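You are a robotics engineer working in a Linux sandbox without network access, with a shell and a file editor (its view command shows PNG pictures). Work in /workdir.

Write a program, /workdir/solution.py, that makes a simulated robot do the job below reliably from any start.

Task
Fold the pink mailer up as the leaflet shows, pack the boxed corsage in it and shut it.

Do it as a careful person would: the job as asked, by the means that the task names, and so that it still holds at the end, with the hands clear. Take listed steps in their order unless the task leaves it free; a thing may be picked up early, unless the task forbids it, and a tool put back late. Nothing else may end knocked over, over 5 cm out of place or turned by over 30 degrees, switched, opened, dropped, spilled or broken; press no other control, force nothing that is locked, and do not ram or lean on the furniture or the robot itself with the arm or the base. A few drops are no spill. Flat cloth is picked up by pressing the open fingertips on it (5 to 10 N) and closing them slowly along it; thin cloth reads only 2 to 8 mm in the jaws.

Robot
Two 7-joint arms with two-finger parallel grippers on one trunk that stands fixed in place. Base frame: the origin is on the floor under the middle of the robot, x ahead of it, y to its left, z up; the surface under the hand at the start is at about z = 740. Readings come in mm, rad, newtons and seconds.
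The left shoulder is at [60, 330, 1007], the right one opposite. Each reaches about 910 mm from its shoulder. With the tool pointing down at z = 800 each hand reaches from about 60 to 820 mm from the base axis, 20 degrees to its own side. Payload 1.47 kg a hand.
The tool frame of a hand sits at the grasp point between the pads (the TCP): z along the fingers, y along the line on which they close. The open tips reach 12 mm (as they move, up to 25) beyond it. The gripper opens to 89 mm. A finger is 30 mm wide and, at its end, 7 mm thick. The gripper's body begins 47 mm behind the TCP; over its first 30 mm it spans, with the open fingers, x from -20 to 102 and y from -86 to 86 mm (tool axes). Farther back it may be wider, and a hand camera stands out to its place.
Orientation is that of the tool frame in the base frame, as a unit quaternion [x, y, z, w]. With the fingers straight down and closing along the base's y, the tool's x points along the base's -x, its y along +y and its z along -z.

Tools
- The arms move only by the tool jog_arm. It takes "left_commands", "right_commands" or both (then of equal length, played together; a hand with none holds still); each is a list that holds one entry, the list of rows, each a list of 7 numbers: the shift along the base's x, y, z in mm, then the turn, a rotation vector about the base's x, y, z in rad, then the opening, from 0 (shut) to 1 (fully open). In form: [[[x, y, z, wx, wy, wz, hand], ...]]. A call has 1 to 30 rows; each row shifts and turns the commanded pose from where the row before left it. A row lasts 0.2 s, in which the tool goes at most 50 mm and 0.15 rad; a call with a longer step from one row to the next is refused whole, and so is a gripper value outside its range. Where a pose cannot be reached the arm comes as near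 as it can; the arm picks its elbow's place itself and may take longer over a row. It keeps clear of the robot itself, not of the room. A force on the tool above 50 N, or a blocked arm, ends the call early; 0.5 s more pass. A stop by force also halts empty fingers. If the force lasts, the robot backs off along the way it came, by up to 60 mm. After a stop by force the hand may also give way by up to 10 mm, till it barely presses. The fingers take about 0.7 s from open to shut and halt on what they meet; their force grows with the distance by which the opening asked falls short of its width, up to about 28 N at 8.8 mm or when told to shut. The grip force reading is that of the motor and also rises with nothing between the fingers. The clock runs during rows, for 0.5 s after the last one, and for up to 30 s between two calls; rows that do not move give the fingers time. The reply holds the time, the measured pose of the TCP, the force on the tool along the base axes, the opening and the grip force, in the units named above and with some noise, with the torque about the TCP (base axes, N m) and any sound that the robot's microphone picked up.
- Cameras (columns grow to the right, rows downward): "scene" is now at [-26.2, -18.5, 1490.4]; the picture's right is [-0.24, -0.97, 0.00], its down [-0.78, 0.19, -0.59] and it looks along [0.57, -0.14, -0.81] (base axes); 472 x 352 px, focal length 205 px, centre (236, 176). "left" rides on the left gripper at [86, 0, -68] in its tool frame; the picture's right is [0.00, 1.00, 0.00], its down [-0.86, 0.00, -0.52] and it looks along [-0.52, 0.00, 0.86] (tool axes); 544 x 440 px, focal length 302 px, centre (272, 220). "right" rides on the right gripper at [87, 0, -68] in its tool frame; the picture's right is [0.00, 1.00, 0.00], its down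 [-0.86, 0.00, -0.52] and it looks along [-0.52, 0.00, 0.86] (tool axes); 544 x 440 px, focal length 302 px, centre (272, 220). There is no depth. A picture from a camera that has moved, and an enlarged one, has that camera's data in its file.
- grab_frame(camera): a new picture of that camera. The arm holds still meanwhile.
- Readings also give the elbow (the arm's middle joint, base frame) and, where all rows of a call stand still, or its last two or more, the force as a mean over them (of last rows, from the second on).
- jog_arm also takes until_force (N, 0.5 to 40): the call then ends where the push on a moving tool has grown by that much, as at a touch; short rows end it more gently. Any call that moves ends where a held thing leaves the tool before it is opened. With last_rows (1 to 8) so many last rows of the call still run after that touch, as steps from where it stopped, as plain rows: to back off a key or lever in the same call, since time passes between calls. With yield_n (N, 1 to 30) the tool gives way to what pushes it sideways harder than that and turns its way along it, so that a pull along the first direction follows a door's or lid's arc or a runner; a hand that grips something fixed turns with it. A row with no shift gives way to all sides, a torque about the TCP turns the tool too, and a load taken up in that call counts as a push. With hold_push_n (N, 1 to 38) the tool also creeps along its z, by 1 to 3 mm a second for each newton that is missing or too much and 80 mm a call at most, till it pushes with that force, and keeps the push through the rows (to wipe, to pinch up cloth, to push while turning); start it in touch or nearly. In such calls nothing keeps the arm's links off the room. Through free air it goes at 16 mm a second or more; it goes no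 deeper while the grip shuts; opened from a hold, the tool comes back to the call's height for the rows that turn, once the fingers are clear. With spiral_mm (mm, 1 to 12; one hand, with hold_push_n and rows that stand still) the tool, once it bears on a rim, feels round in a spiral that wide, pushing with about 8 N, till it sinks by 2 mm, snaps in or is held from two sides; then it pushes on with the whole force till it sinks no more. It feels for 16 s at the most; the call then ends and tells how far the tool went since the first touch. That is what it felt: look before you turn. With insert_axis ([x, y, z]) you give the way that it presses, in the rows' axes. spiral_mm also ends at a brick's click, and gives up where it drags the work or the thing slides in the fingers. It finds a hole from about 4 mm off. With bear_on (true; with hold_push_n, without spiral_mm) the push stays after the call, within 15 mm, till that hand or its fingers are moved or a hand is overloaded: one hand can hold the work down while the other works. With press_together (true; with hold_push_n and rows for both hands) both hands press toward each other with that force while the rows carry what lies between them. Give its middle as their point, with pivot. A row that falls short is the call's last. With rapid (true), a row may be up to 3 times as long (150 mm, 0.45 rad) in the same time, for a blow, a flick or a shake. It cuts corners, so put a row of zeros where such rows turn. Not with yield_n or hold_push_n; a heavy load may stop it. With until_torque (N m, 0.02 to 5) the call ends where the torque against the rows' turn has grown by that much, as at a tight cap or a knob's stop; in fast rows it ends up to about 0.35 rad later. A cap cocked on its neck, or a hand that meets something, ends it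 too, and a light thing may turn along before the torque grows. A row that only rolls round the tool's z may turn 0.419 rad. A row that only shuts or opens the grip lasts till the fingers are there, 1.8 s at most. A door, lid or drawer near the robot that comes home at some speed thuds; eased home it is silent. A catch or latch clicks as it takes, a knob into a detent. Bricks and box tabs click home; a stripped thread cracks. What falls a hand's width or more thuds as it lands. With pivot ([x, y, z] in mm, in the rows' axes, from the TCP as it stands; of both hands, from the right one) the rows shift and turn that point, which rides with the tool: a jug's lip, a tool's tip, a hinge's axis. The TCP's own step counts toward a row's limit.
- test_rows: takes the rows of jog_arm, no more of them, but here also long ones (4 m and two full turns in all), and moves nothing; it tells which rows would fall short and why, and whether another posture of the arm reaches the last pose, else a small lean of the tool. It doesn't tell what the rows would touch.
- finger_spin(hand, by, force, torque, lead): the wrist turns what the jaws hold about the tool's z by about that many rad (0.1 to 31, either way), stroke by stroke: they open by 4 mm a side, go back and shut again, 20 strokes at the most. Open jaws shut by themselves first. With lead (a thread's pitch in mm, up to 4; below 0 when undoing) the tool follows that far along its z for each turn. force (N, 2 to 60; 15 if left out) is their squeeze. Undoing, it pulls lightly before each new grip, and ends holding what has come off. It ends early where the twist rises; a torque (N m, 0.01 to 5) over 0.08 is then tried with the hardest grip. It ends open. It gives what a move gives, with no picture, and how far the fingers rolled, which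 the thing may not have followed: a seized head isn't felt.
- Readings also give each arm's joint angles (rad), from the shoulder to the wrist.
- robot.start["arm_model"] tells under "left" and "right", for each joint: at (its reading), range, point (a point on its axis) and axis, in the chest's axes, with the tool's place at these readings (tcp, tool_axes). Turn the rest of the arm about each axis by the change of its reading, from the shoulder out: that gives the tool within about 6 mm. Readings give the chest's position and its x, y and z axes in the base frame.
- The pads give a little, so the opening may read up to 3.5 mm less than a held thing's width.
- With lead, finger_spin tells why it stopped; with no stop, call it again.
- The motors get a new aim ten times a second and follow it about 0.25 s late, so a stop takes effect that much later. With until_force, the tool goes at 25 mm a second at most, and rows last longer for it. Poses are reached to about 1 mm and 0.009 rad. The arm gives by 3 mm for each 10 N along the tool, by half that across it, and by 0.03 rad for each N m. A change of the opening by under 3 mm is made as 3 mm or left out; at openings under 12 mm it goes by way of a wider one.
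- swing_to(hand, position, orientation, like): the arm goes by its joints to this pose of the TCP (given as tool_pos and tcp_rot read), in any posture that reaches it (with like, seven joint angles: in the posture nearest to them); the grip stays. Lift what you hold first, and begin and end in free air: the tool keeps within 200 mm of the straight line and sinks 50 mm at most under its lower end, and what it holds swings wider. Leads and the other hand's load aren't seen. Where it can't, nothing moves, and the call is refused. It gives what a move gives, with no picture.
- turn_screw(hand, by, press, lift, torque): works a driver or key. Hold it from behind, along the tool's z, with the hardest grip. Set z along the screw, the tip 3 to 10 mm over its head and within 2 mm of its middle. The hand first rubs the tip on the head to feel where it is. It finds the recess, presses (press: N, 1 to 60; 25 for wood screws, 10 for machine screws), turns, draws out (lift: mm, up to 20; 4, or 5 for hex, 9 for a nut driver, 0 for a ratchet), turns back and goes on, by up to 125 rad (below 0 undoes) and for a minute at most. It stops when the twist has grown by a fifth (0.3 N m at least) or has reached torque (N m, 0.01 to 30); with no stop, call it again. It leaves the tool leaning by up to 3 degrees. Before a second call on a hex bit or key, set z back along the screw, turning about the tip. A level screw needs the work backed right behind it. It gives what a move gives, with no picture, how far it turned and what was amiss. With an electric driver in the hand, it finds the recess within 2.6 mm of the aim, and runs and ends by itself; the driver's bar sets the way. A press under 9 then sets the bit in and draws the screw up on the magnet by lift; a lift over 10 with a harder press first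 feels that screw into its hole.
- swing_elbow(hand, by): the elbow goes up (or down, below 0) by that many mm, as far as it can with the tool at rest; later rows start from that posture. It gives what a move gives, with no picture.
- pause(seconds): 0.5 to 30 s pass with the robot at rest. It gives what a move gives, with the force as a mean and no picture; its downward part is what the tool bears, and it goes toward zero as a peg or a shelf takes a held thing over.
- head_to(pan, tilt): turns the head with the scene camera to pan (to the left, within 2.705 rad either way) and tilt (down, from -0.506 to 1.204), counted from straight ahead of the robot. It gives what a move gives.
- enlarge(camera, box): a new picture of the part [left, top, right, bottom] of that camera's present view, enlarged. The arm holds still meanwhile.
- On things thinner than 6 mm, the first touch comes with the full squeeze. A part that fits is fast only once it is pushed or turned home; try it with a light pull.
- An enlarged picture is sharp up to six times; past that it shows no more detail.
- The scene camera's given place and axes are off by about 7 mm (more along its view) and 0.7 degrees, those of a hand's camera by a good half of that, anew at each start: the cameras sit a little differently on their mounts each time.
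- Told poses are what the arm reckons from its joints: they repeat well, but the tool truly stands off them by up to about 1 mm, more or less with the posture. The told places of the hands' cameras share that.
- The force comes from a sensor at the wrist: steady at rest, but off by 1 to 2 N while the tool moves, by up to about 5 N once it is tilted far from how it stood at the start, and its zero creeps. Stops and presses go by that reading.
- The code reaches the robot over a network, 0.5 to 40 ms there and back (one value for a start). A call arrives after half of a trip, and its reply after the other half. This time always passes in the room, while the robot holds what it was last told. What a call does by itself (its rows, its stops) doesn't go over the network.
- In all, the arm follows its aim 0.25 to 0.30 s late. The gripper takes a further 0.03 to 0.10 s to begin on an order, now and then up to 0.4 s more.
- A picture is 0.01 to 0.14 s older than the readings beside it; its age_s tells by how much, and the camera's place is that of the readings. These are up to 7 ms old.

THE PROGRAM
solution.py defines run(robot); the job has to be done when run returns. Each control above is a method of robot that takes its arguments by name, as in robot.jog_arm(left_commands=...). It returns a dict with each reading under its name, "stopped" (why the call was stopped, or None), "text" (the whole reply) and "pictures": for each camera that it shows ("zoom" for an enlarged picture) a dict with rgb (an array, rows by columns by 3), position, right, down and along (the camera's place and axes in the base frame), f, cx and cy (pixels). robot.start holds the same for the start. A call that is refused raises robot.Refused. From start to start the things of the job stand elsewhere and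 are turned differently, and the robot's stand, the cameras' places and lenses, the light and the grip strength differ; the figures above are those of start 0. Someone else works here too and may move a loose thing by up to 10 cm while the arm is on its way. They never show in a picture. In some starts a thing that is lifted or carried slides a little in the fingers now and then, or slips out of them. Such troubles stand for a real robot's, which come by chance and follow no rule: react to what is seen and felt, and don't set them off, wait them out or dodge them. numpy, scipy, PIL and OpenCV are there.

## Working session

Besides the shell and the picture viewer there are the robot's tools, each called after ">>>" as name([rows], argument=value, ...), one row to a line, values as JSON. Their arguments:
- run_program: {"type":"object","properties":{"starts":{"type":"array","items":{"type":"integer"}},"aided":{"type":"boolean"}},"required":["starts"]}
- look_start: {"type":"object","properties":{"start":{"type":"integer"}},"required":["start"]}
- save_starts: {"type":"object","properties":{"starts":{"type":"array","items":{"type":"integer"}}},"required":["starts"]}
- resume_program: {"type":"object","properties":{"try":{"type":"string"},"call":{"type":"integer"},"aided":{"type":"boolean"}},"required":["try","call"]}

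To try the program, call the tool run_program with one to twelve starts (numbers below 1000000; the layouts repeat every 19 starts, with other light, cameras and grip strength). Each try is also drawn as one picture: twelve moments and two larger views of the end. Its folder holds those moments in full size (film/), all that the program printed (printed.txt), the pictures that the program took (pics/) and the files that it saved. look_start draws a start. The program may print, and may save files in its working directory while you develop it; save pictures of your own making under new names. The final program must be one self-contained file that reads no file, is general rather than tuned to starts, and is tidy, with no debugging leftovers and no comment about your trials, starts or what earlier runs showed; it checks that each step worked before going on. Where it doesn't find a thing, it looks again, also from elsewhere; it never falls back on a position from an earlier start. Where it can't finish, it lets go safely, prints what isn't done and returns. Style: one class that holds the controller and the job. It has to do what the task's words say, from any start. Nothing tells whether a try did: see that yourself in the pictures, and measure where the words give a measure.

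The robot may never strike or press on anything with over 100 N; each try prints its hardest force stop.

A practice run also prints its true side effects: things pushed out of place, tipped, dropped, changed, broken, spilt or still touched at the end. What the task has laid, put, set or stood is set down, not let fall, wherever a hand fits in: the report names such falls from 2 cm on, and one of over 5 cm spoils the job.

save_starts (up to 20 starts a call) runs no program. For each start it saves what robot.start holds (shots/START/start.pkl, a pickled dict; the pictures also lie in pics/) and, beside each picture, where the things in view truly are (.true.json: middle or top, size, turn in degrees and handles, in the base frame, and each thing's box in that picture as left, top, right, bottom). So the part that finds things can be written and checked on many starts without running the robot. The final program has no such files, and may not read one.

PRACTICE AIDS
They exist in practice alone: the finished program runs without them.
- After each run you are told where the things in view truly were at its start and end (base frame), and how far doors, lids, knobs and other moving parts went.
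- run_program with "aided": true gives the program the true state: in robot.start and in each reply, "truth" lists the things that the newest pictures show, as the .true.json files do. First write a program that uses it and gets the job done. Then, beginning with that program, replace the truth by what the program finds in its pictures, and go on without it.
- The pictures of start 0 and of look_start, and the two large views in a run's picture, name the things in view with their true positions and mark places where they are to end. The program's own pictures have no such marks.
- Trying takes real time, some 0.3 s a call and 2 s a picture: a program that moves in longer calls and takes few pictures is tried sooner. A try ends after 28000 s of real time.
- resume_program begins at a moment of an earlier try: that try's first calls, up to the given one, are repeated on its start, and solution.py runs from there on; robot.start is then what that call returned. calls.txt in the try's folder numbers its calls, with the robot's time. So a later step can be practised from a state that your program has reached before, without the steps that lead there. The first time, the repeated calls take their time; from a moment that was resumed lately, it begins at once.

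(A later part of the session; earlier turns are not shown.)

```bash
cd /workdir && cat core.py
```

```text
import numpy as np
import cv2
from scipy.spatial.transform import Rotation

LEFT, RIGHT = 1, -1
NAME = {LEFT: 'left', RIGHT: 'right'}
DOWN = np.diag([-1.0, 1.0, -1.0])
FULL = 89.0
ELBOW_ROOM = {LEFT: 560.0, RIGHT: 325.0}

CARD = 3.0
HALF_U, HALF_V = 56.5, 93.2
WALL = 59.0
EAR_V = 89.9


def vec(*x):
    return np.array(x, float)


def rot(axis, degrees):
    return Rotation.from_euler(axis, degrees, degrees=True).as_matrix()


def cos(degrees):
    return np.cos(np.radians(degrees))


def sin(degrees):
    return np.sin(np.radians(degrees))


def polar(degrees, radius, height=1.5):
    return radius * cos(degrees), height + radius * sin(degrees)


def hand(side, lean=0.0, yaw=0.0, pitch=0.0, swing=0.0):
    """Tool axes in the mailer's frame: fingers down, turned by yaw, then the wrist leant out to
    its own side, pitched toward the robot and swung round the vertical toward the robot."""
    return rot('z', side * swing) @ rot('y', -pitch) @ rot('x', -side * lean) @ rot('z', side * yaw) @ DOWN


def reach(width):
    """How far the fingertips stand beyond the TCP at this opening."""
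    return np.sqrt(55.0 ** 2 - (width / 2 - 9) ** 2) - 30


class Trouble(Exception):
    """A step that could not be finished."""


class MailerJob:
    def __init__(self, robot):
        self.robot = robot
        self.reading = robot.start
        self.aim, self.width, self.strain = {}, {}, {}
        for side in NAME:
            self.aim[side] = self.measured(side)
            self.width[side] = float(self.reading[NAME[side] + '_opening'])
        self.origin, self.axes = vec(0, 0, 740), np.eye(3)
        self.clicks = 0

    # ------------------------------------------------------------------ motion

    def call(self, tool, **arguments):
        reply = getattr(self.robot, tool)(**arguments)
        self.clicks += reply['text'].count('click')
        if 'left_tool_pos' in reply:
            self.reading = reply
        return reply

    def measured(self, side):
        name = NAME[side]
        return vec(*self.reading[name + '_tool_pos']), Rotation.from_quat(self.reading[name + '_tcp_rot']).as_matrix()

    def force(self, side):
        return self.axes.T @ vec(*self.reading[NAME[side] + '_contact_force'])

    def world(self, point):
        return self.origin + np.asarray(point, float) @ self.axes.T

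    def local(self, point):
        return (np.asarray(point, float) - self.origin) @ self.axes

    def tip(self, side):
        position, axes = self.measured(side)
        return self.local(position + axes[:, 2] * reach(self.reading[NAME[side] + '_opening']))

    def at(self, point, axes, width=0.0, toward=None):
        """The way point that puts the middle between the fingertips on a point of the mailer's frame,
        or, with toward, the inner edge of the fingertip that lies in that direction."""
        offset = vec(0, 0, reach(width))
        if toward is not None:
            offset[1] = width / 2 * np.sign(axes[:, 1] @ toward)
        return self.world(point - axes @ offset), self.axes @ axes, width

    @staticmethod
    def rows(start, way, step, turn):
        (position, axes), rows = start, []
        for goal, goal_axes, width in way:
            shift = goal - position
            spin = Rotation.from_matrix(goal_axes @ axes.T).as_rotvec()
            count = max(1, int(np.ceil(max(np.linalg.norm(shift) / step, np.linalg.norm(spin) / turn))))
            rows += [[*map(float, shift / count), *map(float, spin / count), float(np.clip(width / FULL, 0, 1))]] * count
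            position, axes = goal, goal_axes
        return rows

    def move(self, ways, step=45.0, turn=0.145, **options):
        """Plays lists of way points (position, axes, opening), one list for each hand that moves."""
        rows = {side: self.rows(self.aim[side], way, step, turn) for side, way in ways.items()}
        count = max(map(len, rows.values()))
        for side, way in ways.items():
            rows[side] += [[0.0] * 6 + rows[side][-1][6:]] * (count - len(rows[side]))
            self.aim[side], self.width[side] = way[-1][:2], way[-1][2]
        for first in range(0, count, 30):
            commands = {NAME[side] + '_commands': [part[first:first + 30]] for side, part in rows.items()}
            stopped = self.call('jog_arm', **commands, **options)['stopped']
            if stopped:
                break
        for side in ways:
            if stopped or options or np.linalg.norm(self.measured(side)[0] - self.aim[side][0]) > 8 + np.linalg.norm(self.force(side)):
                self.settle(side)
        return stopped

    def go(self, side, *way, **options):
        return self.move({side: list(way)}, **options)

    def here(self, side, shift=(0, 0, 0), width=None):
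        position, axes = self.aim[side]
        return position + self.axes @ vec(*shift), axes, self.width[side] if width is None else width

    def settle(self, side):
        self.aim[side] = self.measured(side)

    def wait(self, seconds):
        self.call('pause', seconds=seconds)

    # ------------------------------------------------------------------ arm postures

    def chain(self, side, joints):
        """Tool position, tool axes, joint places and joint axes for many postures at once."""
        model = self.robot.start['arm_model'][NAME[side]]
        points = np.array(model['point']) + self.robot.start['chest position']
        turn, shift = np.broadcast_to(np.eye(3), (len(joints), 3, 3)), np.zeros((len(joints), 3))
        places, axes = [], []
        for point, axis, angle in zip(points, np.array(model['axis']), (joints - model['at']).T):
            places.append(turn @ point + shift)
            axes.append(turn @ axis)
            turn = turn @ Rotation.from_rotvec(np.outer(angle, axis)).as_matrix()
            shift = places[-1] - turn @ point
        tool = turn @ (np.array(model['tcp']) + self.robot.start['chest position']) + shift
        return tool, turn @ np.array(model['tool_axes']).T, np.stack(places, 1), np.stack(axes, 1)

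    def approach(self, side, joints, position, axes, elbow_y=None):
        """One least-motion step of many postures toward a tool pose; also gives the error and the joint places."""
        tool, tool_axes, places, joint_axes = self.chain(side, joints)
        jacobian = np.concatenate([np.cross(joint_axes, tool[:, None] - places) / 1000, joint_axes], 2)
        error = np.hstack([(position - tool) / 1000, Rotation.from_matrix(axes @ tool_axes.transpose(0, 2, 1)).as_rotvec()])
        if elbow_y is not None:
            lever = np.cross(joint_axes, places[:, 3:4] - places)[:, :, 1:2] / 1000
            lever[:, 3:] = 0
            jacobian = np.concatenate([jacobian, lever], 2)
            error = np.hstack([error, (elbow_y - places[:, 3, 1])[:, None] / 1000])
        square = jacobian.transpose(0, 2, 1) @ jacobian + 1e-4 * np.eye(error.shape[1])
        step = (jacobian @ np.linalg.solve(square, error[:, :, None]))[:, :, 0]
        step /= np.maximum(1, np.abs(step).max(1, keepdims=True) / 0.4)
        return joints + step, np.linalg.norm(error, axis=1), places

    def strain_of(self, side, joints, start, way):
        """How near each posture comes to a joint's end, a stretched wrist or the room beside the shoulder along a way."""
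        limits = np.array(self.robot.start['arm_model'][NAME[side]]['range'])
        (position, axes), worst = start, np.zeros(len(joints))
        for row in self.rows(start, way, 45.0, 0.145):
            position, axes = position + row[:3], Rotation.from_rotvec(row[3:6]).as_matrix() @ axes
            joints, _, places = self.approach(side, joints, position, axes)
            room = np.degrees(np.minimum(joints - limits[:, 0], limits[:, 1] - joints))
            room[:, 3] = np.minimum(room[:, 3] + 8, np.degrees(joints[:, 3]) - 20)
            outside = side * places[:, 3:5, 1] - ELBOW_ROOM[side]
            worst = np.maximum.reduce([worst, (25 - room.min(1)) / 12, (22 - np.degrees(abs(joints[:, 5]))) / 18,
                                       (outside.max(1) + 25) / 25, (230 - side * places[:, 3, 1]) / 150])
        return worst

    def enter(self, side, way):
        """Goes to the first point of a way through free air, in a posture that can follow the rest."""
        now = vec(*self.reading[NAME[side] + '_joint angles'])
        staying = self.strain_of(side, now[None], self.aim[side], way)[0]
        if staying > 0.9:
            elbows = np.repeat(side * np.linspace(170, ELBOW_ROOM[side] - 25, 6), 3)
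            joints = np.tile(np.radians([[35, -5, 0, 130, q5, q6, 0] for q5, q6 in ((-30, 55), (80, 50), (-90, -50))]), (6, 1))
            for _ in range(30):
                joints, error, _ = self.approach(side, joints, *way[0][:2], elbows)
            joints = (joints + np.pi) % (2 * np.pi) - np.pi
            strain = self.strain_of(side, joints, way[0][:2], way) + 10 * (error > 0.005)
            cost = np.maximum(strain, 0.3) + 0.03 * np.abs(joints - now).sum(1) + 0.8 * (joints[:, 5] < 0)
            for part in np.linspace(0.15, 0.85, 5):
                tool, _, places, _ = self.chain(side, now + (joints - now) * part)
                astray = np.linalg.norm(tool - (1 - part) * self.aim[side][0] - part * way[0][0], axis=1)
                cost += np.maximum(astray - 70, 0) / 400 + np.maximum(side * places[:, 3, 1] - ELBOW_ROOM[side] - 15, 0) / 100
            best = np.argmin(cost)
            self.note(f'plan {NAME[side]} stay {staying:.2f} best {strain[best]:.2f} {np.degrees(joints[best]).round()}')
            if strain[best] < staying - 0.1:
                self.call('swing_to', hand=NAME[side], position=way[0][0].tolist(), like=joints[best].tolist(),
                          orientation=Rotation.from_matrix(way[0][1]).as_quat().tolist())
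                self.settle(side)
        self.go(side, way[0])

    # ------------------------------------------------------------------ holding

    def hold(self, side, u, v, push=20.0, lean=35.0, pull=0.0):
        """Bears on the card with the shut fingers while the other hand works."""
        axes = hand(side, lean)

        def over(height, out=0.0):
            return self.at(vec(u, v + side * out, CARD + 7 * sin(lean) + height), axes)

        self.enter(side, [over(130, 50), over(60, 5), over(1)])
        self.look(side)
        self.go(side, over(60, 5), over(12), over(1))
        self.bear(side, push, vec(-0.12 * push - pull, side * 0.04 * push, 0))
        self.note('hold', side)

    def bear(self, side, push, shift, sink=0.0):
        """Presses down and stays so; shift makes up for the way in which the arm gives sideways."""
        press = dict(hold_push_n=push, bear_on=True, insert_axis=[0, 0, -1])
        idle = self.force(side)
        parts = ((0, 0.3), (0.1, 0.6), (0.3, 0.9), (0.6, 1), (0.9, 1), (1, 1), (1, 1), (1, 1)) + ((1, 1),) * int(sink / 3)
        self.go(side, *[self.here(side, shift * across - vec(0, 0, sink * down)) for across, down in parts], **press)
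        ease = (self.force(side) - idle) * vec(0.55, 0.55, 0)
        self.note('pressed', side)
        if np.linalg.norm(ease) > 2:
            self.go(side, *[self.here(side, ease * part) for part in (0.5, 1, 1)], **press)
            shift = shift + ease
        self.strain[side] = shift - vec(0, 0, 0.38 * push)

    def ease(self, side):
        """Takes the push off a hand that bears down."""
        position, axes = self.measured(side)
        self.aim[side] = position + self.axes @ self.strain.pop(side), axes
        self.go(side, *[(point, axes, self.width[side]) for point in
                        ((position + self.aim[side][0]) / 2, position, position + vec(0, 0, 12))])
        self.settle(side)

    def let_up(self, side):
        self.ease(side)
        self.go(side, self.here(side, (0, 0, 55)), self.here(side, (-20, side * 90, 130)))

    def drag(self, x, y):
        """Slides the flat blank to a place and squares it, with a finger of each hand on it."""
        spots = {side: vec(0, side * 180, CARD) for side in NAME}

        def over(side, height, origin=None, axes=None):
            origin, axes = (self.origin, self.axes) if origin is None else (origin, axes)
            tool = hand(side, yaw=80)
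            return origin + axes @ spots[side] + vec(0, 0, height + reach(0)), tool, 0.0

        goal = vec(x, y, self.origin[2])
        angle = np.degrees(np.arctan2(self.axes[1, 0], self.axes[0, 0]))
        count = int(max(abs(angle) / 5, np.linalg.norm(goal - self.origin) / 20)) + 1
        ways = {side: [over(side, -2.5, self.origin + (goal - self.origin) * part, rot('z', angle * (1 - part)))
                       for part in np.linspace(0, 1, count + 1)] for side in NAME}
        for side in NAME:
            self.enter(side, [over(side, 200), *ways[side]])
        self.move({side: [over(side, 40), over(side, 8), over(side, 2), ways[side][0]] for side in NAME})
        self.note('drag down', LEFT, RIGHT)
        self.move({side: ways[side] + ways[side][-1:] for side in NAME})
        self.note('dragged', LEFT, RIGHT)
        self.move({side: [self.here(side, (0, 0, 8)), self.here(side, (0, 0, 200))] for side in NAME})
        self.origin, self.axes = goal, np.eye(3)

    # ------------------------------------------------------------------ folding

    def flick(self, side, edge, outward, yaw, lead, path, then, width=FULL):
        """Raises a flap that lies flat: a pad presses on its edge and takes it up by friction.
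        The path gives the edge's way as shifts from where it lies; then is the way that the hand takes next."""
        outward = vec(*outward, 0)
        axes = Rotation.from_rotvec(1.05 * CARD / width * np.cross([0, 0, 1], outward)).as_matrix() @ hand(side, yaw=yaw)

        def pad(out, shift=(0, 0, 0)):
            return self.at(vec(*edge, 0) + outward * out + shift, axes, width, outward)

        self.enter(side, [pad(7, (0, 0, 130)), pad(7), *then])
        self.look(side)
        self.go(side, pad(7, (0, 0, 12)), pad(7, (0, 0, 4)))
        self.go(side, pad(7, (0, 0, -4)), step=1, until_force=2)
        floor = vec(0, 0, self.measured(side)[0][2] - pad(7)[0][2])
        dip = vec(0, 0, -0.8 - 0.3 * lead * outward[0] * (outward[0] > 0))
        way = [pad(-lead * part, floor + dip * part) for part in (0, 0.5, 1, 1)]
        way += [pad(-lead, floor + dip + vec(0, 0, 1.5))] + [pad(-lead, floor + shift) for shift in path]
        self.go(side, *way)
        self.note(f'flicked {floor[2]:.1f}', side)
        self.go(side, pad(15, path[-1]), pad(15, path[-1] * vec(0, 0, 1)))
        self.note('released')

    def front_wall(self):
        front, v = vec(-1, 0, 0), -35.0

        def pad(angle, radius):
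            axes = hand(RIGHT, yaw=90, pitch=np.interp(angle, (40, 90), (15, 3)), lean=np.interp(angle, (70, 120), (0, 24)))
            point = vec(-HALF_U - radius * cos(angle) - 1.5 * sin(angle), np.interp(angle, (30, 90), (v, -55)),
                        1.5 + radius * sin(angle) - 1.5 * cos(angle) + 15 * abs(axes[2, 0]))
            return self.at(point, axes, FULL, front)

        def sweep():
            return [pad(angle, np.interp(angle, (5, 45), (54, 46))) for angle in range(5, 146, 10)]

        path = [vec(58 * (1 - cos(angle)) - ease, 0, 58 * sin(angle)) for angle, ease in ((6, 0), (18, 0), (32, 1), (46, 2), (58, 3))]
        self.flick(RIGHT, (-HALF_U - WALL, v), front[:2], 90, 10.5, path, sweep())
        self.go(RIGHT, pad(4, 68), *sweep())
        self.note('front over', RIGHT)
        self.wait(7)
        self.go(RIGHT, *sweep()[-2:5:-1], pad(70, 130))
        self.look(RIGHT)
        self.note('front done')

    def back_wall(self):
        back = vec(1, 0, 0)

        def pad(angle, radius):
            axes = hand(RIGHT, yaw=95, pitch=np.interp(angle, (30, 70), (-10, 0)))
            return self.at(vec(HALF_U + radius * cos(angle), -108, radius * sin(angle)), axes, FULL, back)

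        def sweep():
            return [pad(angle, np.interp(angle, (2, 20, 60), (156, 147, 136))) for angle in (2, 5, 10, *range(20, 61, 10), 72)]

        path = [vec(-156 * (1 - cos(angle)), 0, 156 * sin(angle)) for angle in (2, 7, 15, 24, 33, 42)]
        self.flick(RIGHT, (211.0, -107.3), (0.97, -0.242), 104, 6.0, path, sweep())
        self.go(RIGHT, pad(2, 168), *sweep())
        self.note('back up', RIGHT)
        self.wait(2)
        self.go(RIGHT, pad(55, 138), pad(40, 150), pad(30, 200), pad(45, 270))
        self.look(RIGHT)
        self.note('back free')

    def back_over(self):
        def pad(angle, out=0.0, up=0.0):
            inward = max(angle, 90)
            point = vec(HALF_U + 221 * cos(angle) - 20 * cos(inward) + out, np.interp(angle, (30, 90), (-45, -10)),
                        221 * sin(angle) - 20 * sin(inward) + up)
            return self.at(point, hand(RIGHT, np.interp(angle, (30, 100), (14, 0)), 90), FULL, vec(1, 0, 0))

        way = [pad(angle) for angle in range(30, 151, 10)]
        self.enter(RIGHT, [pad(27, 5, 80), pad(27, 10), *way])
        self.look(RIGHT)
        self.go(RIGHT, pad(27, 12, 40), pad(27, 10), *way)
        self.note('back over', RIGHT)
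        self.wait(7)
        self.go(RIGHT, *way[-2:3:-1], pad(70, 0, 65), self.at(vec(20, -200, 240), hand(RIGHT, 15, 80), 0))
        self.look(RIGHT)
        self.note('back done')

    def jaws(self, side, z, width, out=0.0):
        """The hand over the middle of a side wall."""
        return self.at(vec(0, side * (EAR_V + out), z), hand(side, lean=-1, pitch=8), width)

    def straddle(self, side):
        """Holds the blank down with a finger on either side of two folded ears."""
        self.enter(side, [self.jaws(side, 150, 56, 30), self.jaws(side, 80, 56, 5), self.jaws(side, 6, 56, 5)])
        self.look(side)
        self.go(side, self.jaws(side, 80, 56, 5), self.jaws(side, 16, 56, 5), self.jaws(side, 6, 56, 5))
        self.bear(side, 25, vec(-2, side * 5, 0))

    def pinch_ears(self, side):
        self.ease(side)
        self.go(side, self.jaws(side, 22, 56, 4), self.jaws(side, 22, 20, 2), *[self.jaws(side, 22, 0)] * 2)
        self.note('gripped', side)

    def ears(self, side, goal=162):
        """Sweeps both ears of one side round with the shut fingers."""
        def sweep(end):
            axes = hand(side, lean=50, swing=12 if end > 0 else -14 + 4 * side)
            hinge = vec(end * 58.0, side * EAR_V, 16)
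            corners = np.array([[x, y, 0] for x in (-15, 15) for y in (-7, 7)]) @ axes.T

            def tip(angle, radius=None, gap=0.0, rise=0.0):
                along = vec(-end * sin(angle), side * cos(angle), 0)
                push = vec(-end * cos(angle), -side * sin(angle), 0)
                radius = radius or 39 - 10 * sin(2 * angle)
                return self.at(hinge + along * radius - push * (1.5 + gap + max(corners @ push)) + vec(0, 0, rise), axes)

            fold = [tip(0, 85, 20, 35), tip(0, 36, 20)] + [tip(angle) for angle in (*range(0, goal - 5, 15), goal, goal, goal)]
            return fold, [tip(angle) for angle in (140, 120, 100, 80, 60)] + [tip(20, 100, 0, 35)]

        def entry():
            return self.at(vec(0, side * 180, 130), hand(side, lean=40))

        self.enter(side, [entry(), *sum(sweep(-1) + sweep(1), [])])
        self.look(side)
        for end in (-1, 1):
            fold, leave = sweep(end)
            self.go(side, *fold)
            self.note('ear over', side)
            self.wait(6.5)
            self.go(side, *leave)
        self.go(side, entry())
        self.look(side)
        self.note('ears done')

    def finger(self, side, x, z, lean, width, which):
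        """Puts the outer (1) or inner (-1) fingertip x outside a side wall's crease and z above the table."""
        return self.at(vec(-8, side * (HALF_V + x), z + 2), hand(side, lean, pitch=12), width, vec(0, side * which, 0))

    def raising(self, side):
        way = [self.finger(side, *polar(angle, radius), 10, 45, 1) for angle, radius in
               ((2, 134), (2, 123), (3, 116), (8, 112), (18, 108), (31, 104), (45, 100), (60, 98), (75, 96), (90, 94))]
        return way + [self.finger(side, *polar(angle, 38, 60.7), 12, 45, 1) for angle in (110, 130, 145)]

    def rolling(self, side):
        points = [polar(35, 115), *[polar(angle, 90) for angle in (42, 55, 70, 85, 95)]]
        points += [polar(angle, 34, 60.7) for angle in (120, 135, 150, 165, 180)]
        way = [self.finger(side, x + 7, z, 12, 34, -1) for x, z in points]
        return way + [self.finger(side, x, z, lean, 34, 1) for x, z, lean in ((4, 48, 8), (2.5, 38, 3), (2, 28, 0))]

    def seat(self, side, u, z, width, pitch=36, out=0.0):
        """The jaws astride a side wall, pitched so far that the palm can reach its top."""
        return self.at(vec(u, side * (EAR_V + out), z), hand(side, pitch=pitch), width)

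    def seating(self, side):
        return [self.seat(side, 8, 31, 34, 24, -12)] + [self.seat(side, 28, 31, width, out=out) for width, out in
                                                        ((34, -12), (28, -8), (20, -4), (14, -2))]

    def side_up(self, side):
        path = [vec(0, -side * 60 * (1 - cos(angle)), 60 * sin(angle)) for angle in (6, 18, 34, 50, 66)]
        way = self.raising(side)
        self.flick(side, (-24, side * 216.5), (0, side), 0, 6.5, path, way + self.rolling(side) + self.seating(side), 64)
        self.go(side, self.here(side, (0, side * 8, 0), 45), *way)
        self.note('side up', side)
        self.go(side, *way[-2:6:-1], self.finger(side, 90, 115, 12, 45, 1), self.finger(side, 115, 125, 12, 34, -1))
        self.note('side free')

    def side_over(self, side, first):
        self.look(side)
        way = self.rolling(side)
        self.go(side, *way[:10])
        self.note('rolled', side)
        if first:
            self.bear(-side, 23, vec(-1.5, -side * 5, 0), 14)
        self.go(side, *way[10:])
        self.note('down', side)
        self.go(side, *self.seating(side), *[self.seat(side, 28, 31, 0)] * 18)
        self.note('pinched', side, -side)

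    def lean_on(self, side, load, most):
        """Moves a hand that is in touch toward feeling this force, sinking by no more than most."""
        miss = load - self.force(side)
        sink = np.clip(0.3 * miss[2], -3, most)
        shift = vec(-0.3 * sink, side * 0.5 * sink, -sink) - np.clip(0.3 * miss, -2, 2) * vec(1, 1, 0)
        return self.go(side, *[self.here(side, shift)] * 2, step=5)

    def latch(self, side):
        """Presses the top of a pinched wall down with the palm, while the inner finger works its tabs into their slots."""
        idle, heard = self.force(side), self.clicks
        middle = self.tip(side)[1]

        def pad(z, roll, width):
            return self.at(vec(28, middle - side * 4.5, z), rot('x', side * roll) @ hand(side, pitch=36), width, vec(0, -side, 0))

        def jaws(*widths):
            return self.go(side, *[self.here(side, width=width) for width in widths for _ in range(2)])

        self.go(side, *[pad(31, 0, 13)] * 2, pad(31, 5, 19), *[pad(31, 10, 25)] * 2, pad(20, 10, 25), step=4)
        self.lean_on(side, idle + vec(0, -side * 2, 18), 5)
        jaws(18)
        self.lean_on(side, idle + vec(0, -side * 4, 28), 3.5)
        self.fine('entry', side)
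        for push in (35, 38, 40, 41, 42, 43, 44, 44, 45, 45):
            stopped = self.lean_on(side, idle + vec(0, 0, push), 1.2)
            self.fine('push', side)
            stopped = stopped or jaws(13)
            self.fine('   in', side)
            stopped = stopped or jaws(27)
            self.fine('   free', side)
            if stopped or self.clicks > heard:
                break
        self.go(side, pad(27, 10, 25), pad(31, 5, 19), pad(31, 0, 13), *[self.seat(side, 28, 31, 0, out=side * middle - EAR_V)] * 5)
        self.note('pinched', side, -side)
        return self.clicks > heard

    def keep(self, side):
        """Holds the mailer down by the wall that this hand pinches."""
        self.bear(side, 20, vec(-2, side * 3, 0))

    def free_ears(self, side):
        self.ease(side)
        self.go(side, *[self.here(side, width=30)] * 2, self.jaws(side, 85, 30), self.jaws(side, 130, 30, 70))
```

```bash
cd /workdir && cat dev.py && cat t3.py && cat mk2.sh && cat v.sh && cat k5.py && cat k6.py
```

```text
import builtins, json, time, traceback
np.set_printoptions(precision=1, suppress=True, linewidth=200)
_log = open('log.txt', 'w')
def log(*a): builtins.print(*a, file=_log, flush=True)

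MODEL = {'left': {'at': [0.60214, -0.52936, -0.29199, 2.2403, -0.14818, 1.41249, -2.77246], 'range': [[-3.05433, 3.05433], [-2.02458, 2.05949], [-3.05433, 3.05433], [-0.05236, 3.15905], [-3.05433, 3.05433], [-1.65806, 3.10669], [-3.05433, 3.05433]], 'point': [[60.0, 330.0, 0.0], [60.0, 330.0, 0.0], [-61.9, 413.8, 252.9], [-17.6, 401.7, 278.3], [312.9, 285.1, 300.4], [312.9, 285.1, 300.4], [383.9, 257.5, 203.5]], 'axis': [[0.0, 0.0, -1.0], [0.5665, 0.8241, 0.0], [0.4161, -0.286, -0.8632], [0.3377, 0.93, -0.1454], [-0.9203, 0.3586, 0.1565], [0.3632, 0.9317, 0.0005], [-0.0013, 0.0, 1.0]], 'slides': [False, False, False, False, False, False, False], 'tcp': [384.1, 257.5, 53.7], 'tool_axes': [[-1.0, 0.0025, -0.0013], [0.0025, 1.0, 0.0], [0.0013, 0.0, -1.0]]}, 'right': {'at': [0.74037, -0.13317, -0.23021, 2.01568, -0.03229, 1.25507, -2.61887], 'range': [[-3.05433, 3.05433], [-2.02458, 2.05949], [-3.05433, 3.05433], [-0.05236, 3.15905], [-3.05433, 3.05433], [-1.65806, 3.10669], [-3.05433, 3.05433]], 'point': [[60.0, -330.0, 0.0], [60.0, -330.0, 0.0], [31.3, -356.3, 290.4], [76.7, -330.9, 297.2], [381.0, -158.7, 264.7], [381.0, -158.7, 264.7], [447.0, -120.8, 167.8]], 'axis': [[0.0, 0.0, 1.0], [-0.6746, 0.7382, 0.0], [-0.0981, -0.0896, 0.9911], [-0.4899, 0.8713, 0.0303], [0.8241, 0.4741, -0.3098], [-0.4988, 0.8667, -0.0003], [0.0008, 0.0001, -1.0]], 'slides': [False, False, False, False, False, False, False], 'tcp': [447.1, -120.8, 18.0], 'tool_axes': [[-1.0, 0.0006, -0.0008], [0.0006, 1.0, 0.0001], [0.0008, 0.0001, -1.0]]}}
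class Dev(MailerJob):
    def __init__(s, robot, n=0):
        s.n = n; s.truth = {}; s.fresh = set(); s.t0 = time.time()
        s.take(robot.start)
        robot.start.setdefault('arm_model', MODEL); robot.start.setdefault('chest position', [0, 0, 1007])
        MailerJob.__init__(s, robot)
        s.true_pose()
    def take(s, r):
        if r.get('truth'): s.fresh = set()
        for t in r.get('truth') or []: s.truth[t['name']] = t; s.fresh.add(t['name'])
    def call(s, tool, **kw):
        s.n += 1
        r = MailerJob.call(s, tool, **kw); s.take(r)
        if 'left_tool_pos' in r:
            with open('q.jsonl', 'a') as o: o.write(json.dumps({'n': s.n, 'tool': tool, 'kw': kw, **{k: r[k] for k in r if k.split('_')[0] in ('left', 'right', 'clock') and ' allow' not in k}}, default=lambda a: np.asarray(a).tolist()) + '\n')
        if r.get('stopped') and 'as much as was asked' not in r['stopped']:
            log('STOP', s.n, r['stopped'][:120])
            if ('blocked' in r['stopped'] or 'limit' in r['stopped']) and 'latch' not in [f.name for f in traceback.extract_stack()]: s.arms(); raise Trouble('stop')
        return r
    def move(s, ways, **kw):
        st = MailerJob.move(s, ways, **kw)
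        for h in ways:
            p, R = s.measured(h); e = p - ways[h][-1][0]; er = Rotation.from_matrix(R @ ways[h][-1][1].T).magnitude()
            if (np.linalg.norm(e) > 5 or er > 0.05) and not kw:
                log('OFF', s.n, NAME[h], s.axes.T @ e, round(er, 3), s.force(h), s.reading['text'][:150] if np.linalg.norm(e) > 25 else '')
                if np.linalg.norm(e) > 25: s.arms(); raise Trouble('short')
        return st
    def true_fit(s):
        M = {'pink mailer': ('centre', (0, 0)), 'pink mailer front wall': ('pivot', (-56.5, 0)), 'pink mailer back wall': ('pivot', (56.5, 0)),
             'pink mailer left outer wall': ('pivot', (0, 93.2)), 'pink mailer right outer wall': ('pivot', (0, -93.2))}
        P = [(q, s.truth[n][k][:2]) for n, (k, q) in M.items() if n in s.fresh]
        if len(P) < 3: return None
        a, b = np.array([p[0] for p in P], float), np.array([p[1] for p in P], float)
        H = (a - a.mean(0)).T @ (b - b.mean(0)); ang = np.degrees(np.arctan2(H[0, 1] - H[1, 0], H[0, 0] + H[1, 1]))
        R = rot('z', ang); return vec(*(b.mean(0) - R[:2, :2] @ a.mean(0)), 740), ang
    def true_pose(s):
        f = s.true_fit()
        if f: s.origin, s.axes = f[0], rot('z', f[1])
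    def angles(s):
        return {(''.join(w[0] for w in n.split()[2:]) if n != 'pink mailer lid' else 'lid'): round(t['now']) for n, t in s.truth.items() if 'now' in t and n in s.fresh}
    def note(s, tag, *hs):
        f = s.true_fit(); m = s.truth.get('pink mailer', {})
        box = f"d{s.local(f[0])[:2]} {f[1] - np.degrees(np.arctan2(s.axes[1, 0], s.axes[0, 0])):.1f}" if f else '?'
        if m.get('tilt'): box += f" TILT{m['tilt']}"
        log(f"[{s.n} {s.reading['clock']:.0f}s] {tag}", *[f"{NAME[h][0]}{s.tip(h)} F{s.force(h)} w{s.reading[NAME[h] + '_opening']:.0f}" for h in hs],
            ' '.join(f'{k}={v}' for k, v in sorted(s.angles().items()) if abs(v) > 1), '|', box, ' '.join(l for l in s.reading['text'].split('\n') if l.startswith('heard')))
    def look(s, side):
        s.pic(NAME[side]); s.record(NAME[side]); s.true_pose()
    def record(s, cam):
        f = s.true_fit()
        with open('looks.jsonl', 'a') as o:
            o.write(json.dumps({'n': s.n, 'cam': cam, 'pose': f and [*f[0][:2], f[1]], 'angles': {n[12:]: t['now'] for n, t in s.truth.items() if 'now' in t and n in s.fresh},
                                'corsage': s.truth.get('boxed corsage') if 'boxed corsage' in s.fresh else None,
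                                'hands': {NAME[h]: [s.reading[NAME[h] + k] for k in ('_tool_pos', '_tcp_rot', '_opening')] for h in NAME}}) + '\n')
    def need(s, key, lo, hi=200):
        a = s.angles().get(key)
        if a is not None and not lo <= a <= hi: raise Trouble(f'{key}={a}')
    def pic(s, c): return s.call('grab_frame', camera=c)['pictures'][c]
    def zoom(s, p=(0, 0, 30), half=55):
        if not hasattr(s, 'sc'): s.sc = s.robot.start['pictures']['scene'] if 'scene' in (s.robot.start.get('pictures') or {}) else s.pic('scene')
        c = s.sc; d = s.world(p) - c['position']; z = d @ c['along']; x = c['cx'] + c['f'] * (d @ c['right']) / z; y = c['cy'] + c['f'] * (d @ c['down']) / z
        return s.call('enlarge', camera='scene', box=[int(x - half), int(y - half * .75), int(x + half), int(y + half * .75)])
    def arms(s):
        for h in NAME: log('   ', NAME[h], 'elbow', vec(*s.reading[NAME[h] + '_elbow']), 'q', np.degrees(s.reading[NAME[h] + '_joint angles']).round())

def run(robot):
    j = Dev(robot, START)
    try: main(j)
    except Trouble as e: log('TROUBLE', e); j.note('end', LEFT, RIGHT)
def camzoom(j, cam, p, half=60):
    c = j.pic(cam); d = j.world(p) - c['position']; z = d @ c['along']; x = c['cx'] + c['f'] * (d @ c['right']) / z; y = c['cy'] + c['f'] * (d @ c['down']) / z
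    x = np.clip(x, half, 544 - half); y = np.clip(y, half * .8, 440 - half * .8)
    return j.call('enlarge', camera=cam, box=[int(x - half), int(y - half * .8), int(x + half), int(y + half * .8)])
def fine(j,tag,s=LEFT):
    n='pink mailer '+NAME[s]
    a={k[len(n):]:round(t['now'],1) for k,t in j.truth.items() if k.startswith(n) and 'now' in t and 'wall' in k}
    o,t,i=[a.get(k,0) for k in (' outer wall',' wall top',' inner wall')]
    log(f"[{j.n} {j.reading['clock']:.0f}] {tag}", j.tip(s), 'F',j.force(s),'T',np.round(j.reading[NAME[s]+'_wrist_torque'],2).tolist(),'w',j.reading[NAME[s]+'_opening'],'g',j.reading[NAME[s]+'_grip_force'],o,t,round(t+i,1),'other',j.force(-s), ' '.join(l for l in j.reading['text'].split('\n') if l.startswith('heard')))
Dev.fine = fine
START=0
def main(j):
    j.origin=vec(350,-60,860); j.axes=np.eye(3)
    j.go(RIGHT,j.here(RIGHT,(0,-80,60)))
    s=LEFT
    def walk(way):
        for w in way: j.go(s,w)
    j.go(s,j.at(vec(-24,184,130),hand(s),64))
    walk([j.at(vec(-24,184,0),hand(s),64),j.at(vec(-24,150,55),hand(s),64)])
    way=j.raising(s); walk(way[1::2]); walk(way[-2:6:-2]+[j.finger(s, 90, 115, 12, 45, 1)]); walk(j.rolling(s)[::3]); walk(j.seating(s)[:2])
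    walk([j.at(vec(28,90,131),hand(s,pitch=36),30),j.at(vec(0,184,130),hand(s),64)])
    j.wait(3); walk([j.here(s)]*2)
    rng=np.random.default_rng(1)
    for i in range(30):
        j.go(s,j.at(vec(rng.uniform(-40,120),rng.uniform(100,330),rng.uniform(0,100)),hand(s,rng.uniform(-10,40),rng.uniform(0,120),rng.uniform(-10,25)),30))
        if i%5==0: j.go(s,*[j.here(s)]*5)
#!/bin/bash
cat core.py dev.py "$@" > solution.py; python3 -m py_compile solution.py
#!/bin/bash
# v.sh [n pictures] [cols] [width] : log + montage of newest run
d=$(ls -d runs/* | tail -1); cat $d/log.txt 2>/dev/null
n=${1:-3}; [ $n -gt 0 ] && python3 mont.py -c ${2:-3} -w ${3:-472} $(ls $d/pics/*.png | grep -v /000_ | tail -$n)
true
# offline posture check of the real steps
from kin import *
import sys
class S(MailerJob):
    V=False
    def __init__(s,i=3):
        MailerJob.__init__(s,Fake(i)); s.reading=dict(s.reading); s.arm={h:Arm(s.robot.start,h) for h in NAME}; s.q={h:s.arm[h].q0 for h in NAME}; s.tr={}; s.sw=''; s.rowsn=0
    def upd(s,h):
        p,R,P,A=s.arm[h].fk(s.q[h]); n=NAME[h]; s.reading.update({n+'_tool_pos':p,n+'_tcp_rot':Rotation.from_matrix(R).as_quat(),n+'_joint angles':s.q[h],n+'_elbow':P[3]}); return P
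    def look(s,*a,**k): pass
    def fine(s,*a): pass
    def note(s,t,*a):
        if t.startswith('plan'): s.sw+=' ['+t.split('[')[0][5:].replace('stay ','').replace('best ','>')+']'
    def call(s,tool,**k):
        if tool=='swing_to':
            h=LEFT if k['hand']=='left' else RIGHT; q1=np.array(k['like'])
            F=[s.arm[h].fk(s.q[h]+(q1-s.q[h])*t) for t in np.linspace(0,1,20)]
            s.sw+=f" swing(dq{np.abs(np.degrees(q1-s.q[h])).max():.0f} e{max(h*f[2][3][1] for f in F):.0f})"
            s.q[h]=q1; s.upd(h); return {'stopped':None}
        if tool=='jog_arm':
            s.rowsn+=len(next(iter(k.values()))[0])
            for h in NAME:
                for r in k.get(NAME[h]+'_commands',[[]])[0]:
                    if any(r[:6]):
                        p,R,_,_=s.arm[h].fk(s.q[h]); s.q[h]=s.arm[h].ik(s.q[h],p+r[:3],Rotation.from_rotvec(r[3:6]).as_matrix()@R,n=5)
                    P=s.upd(h); s.reading[NAME[h]+'_opening']=r[6]*FULL
                    s.tr.setdefault(h,[]).append(np.r_[np.degrees(s.q[h]),h*P[3][1],h*P[4][1]])
        return {'stopped':None}
    def do(s,name,*a,**k):
        s.tr={}; s.sw=''; s.rowsn=0; getattr(s,name)(*a,**k)
        for h,t in s.tr.items():
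            t=np.array(t); bad=t[:,3].max()>176 or np.abs(t[:,[0,2,4,6]]).max()>168 or np.abs(t[:,5]).min()<12 or (h==RIGHT and t[:,7:].max()>335) or t[:,5].min()<-88
            if bad or s.V: print(f"{'!!' if bad else '  '}{name:10s}{NAME[h][0]} rows{s.rowsn:3d} q4<{t[:,3].max():.0f} q6 {t[:,5].min():.0f}..{t[:,5].max():.0f} q7 {t[:,6].min():.0f}..{t[:,6].max():.0f} |q135|<{np.abs(t[:,[0,2,4]]).max():.0f} elbow {t[:,7].min():.0f}..{t[:,7].max():.0f} wrist<{t[:,8].max():.0f}",s.sw)
    def place(s,x,y,a): s.origin=vec(x,y,740); s.axes=rot('z',a); print('---',x,y,a)
from k5 import *
S.V=True
def carry(j,x,y,a):
    j.origin=vec(x,y,740); j.axes=rot('z',a); j.go(LEFT,j.seat(LEFT,28,31,0))
S.carry=carry
for x,y,a in [(350,120,-25),(380,120,-25),(400,120,-30),(360,140,-30),(420,100,-35),(380,140,-40),(440,140,-30)]:
    j=S(); j.place(355,90,0)
    j.q[LEFT]=np.radians([76,-5,-56,160,-126,15,-39]); j.upd(LEFT); j.settle(LEFT); j.go(LEFT,j.seat(LEFT,28,31,0))
    j.q[RIGHT]=np.radians([-72,-24,128,138,28,26,-144]); j.upd(RIGHT); j.settle(RIGHT)
    j.go(RIGHT,j.jaws(RIGHT,130,30,70)); print(x,y,a); j.do('carry',x,y,a); j.do('side_up',RIGHT); j.do('side_over',RIGHT,False); j.do('latch',RIGHT)
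```

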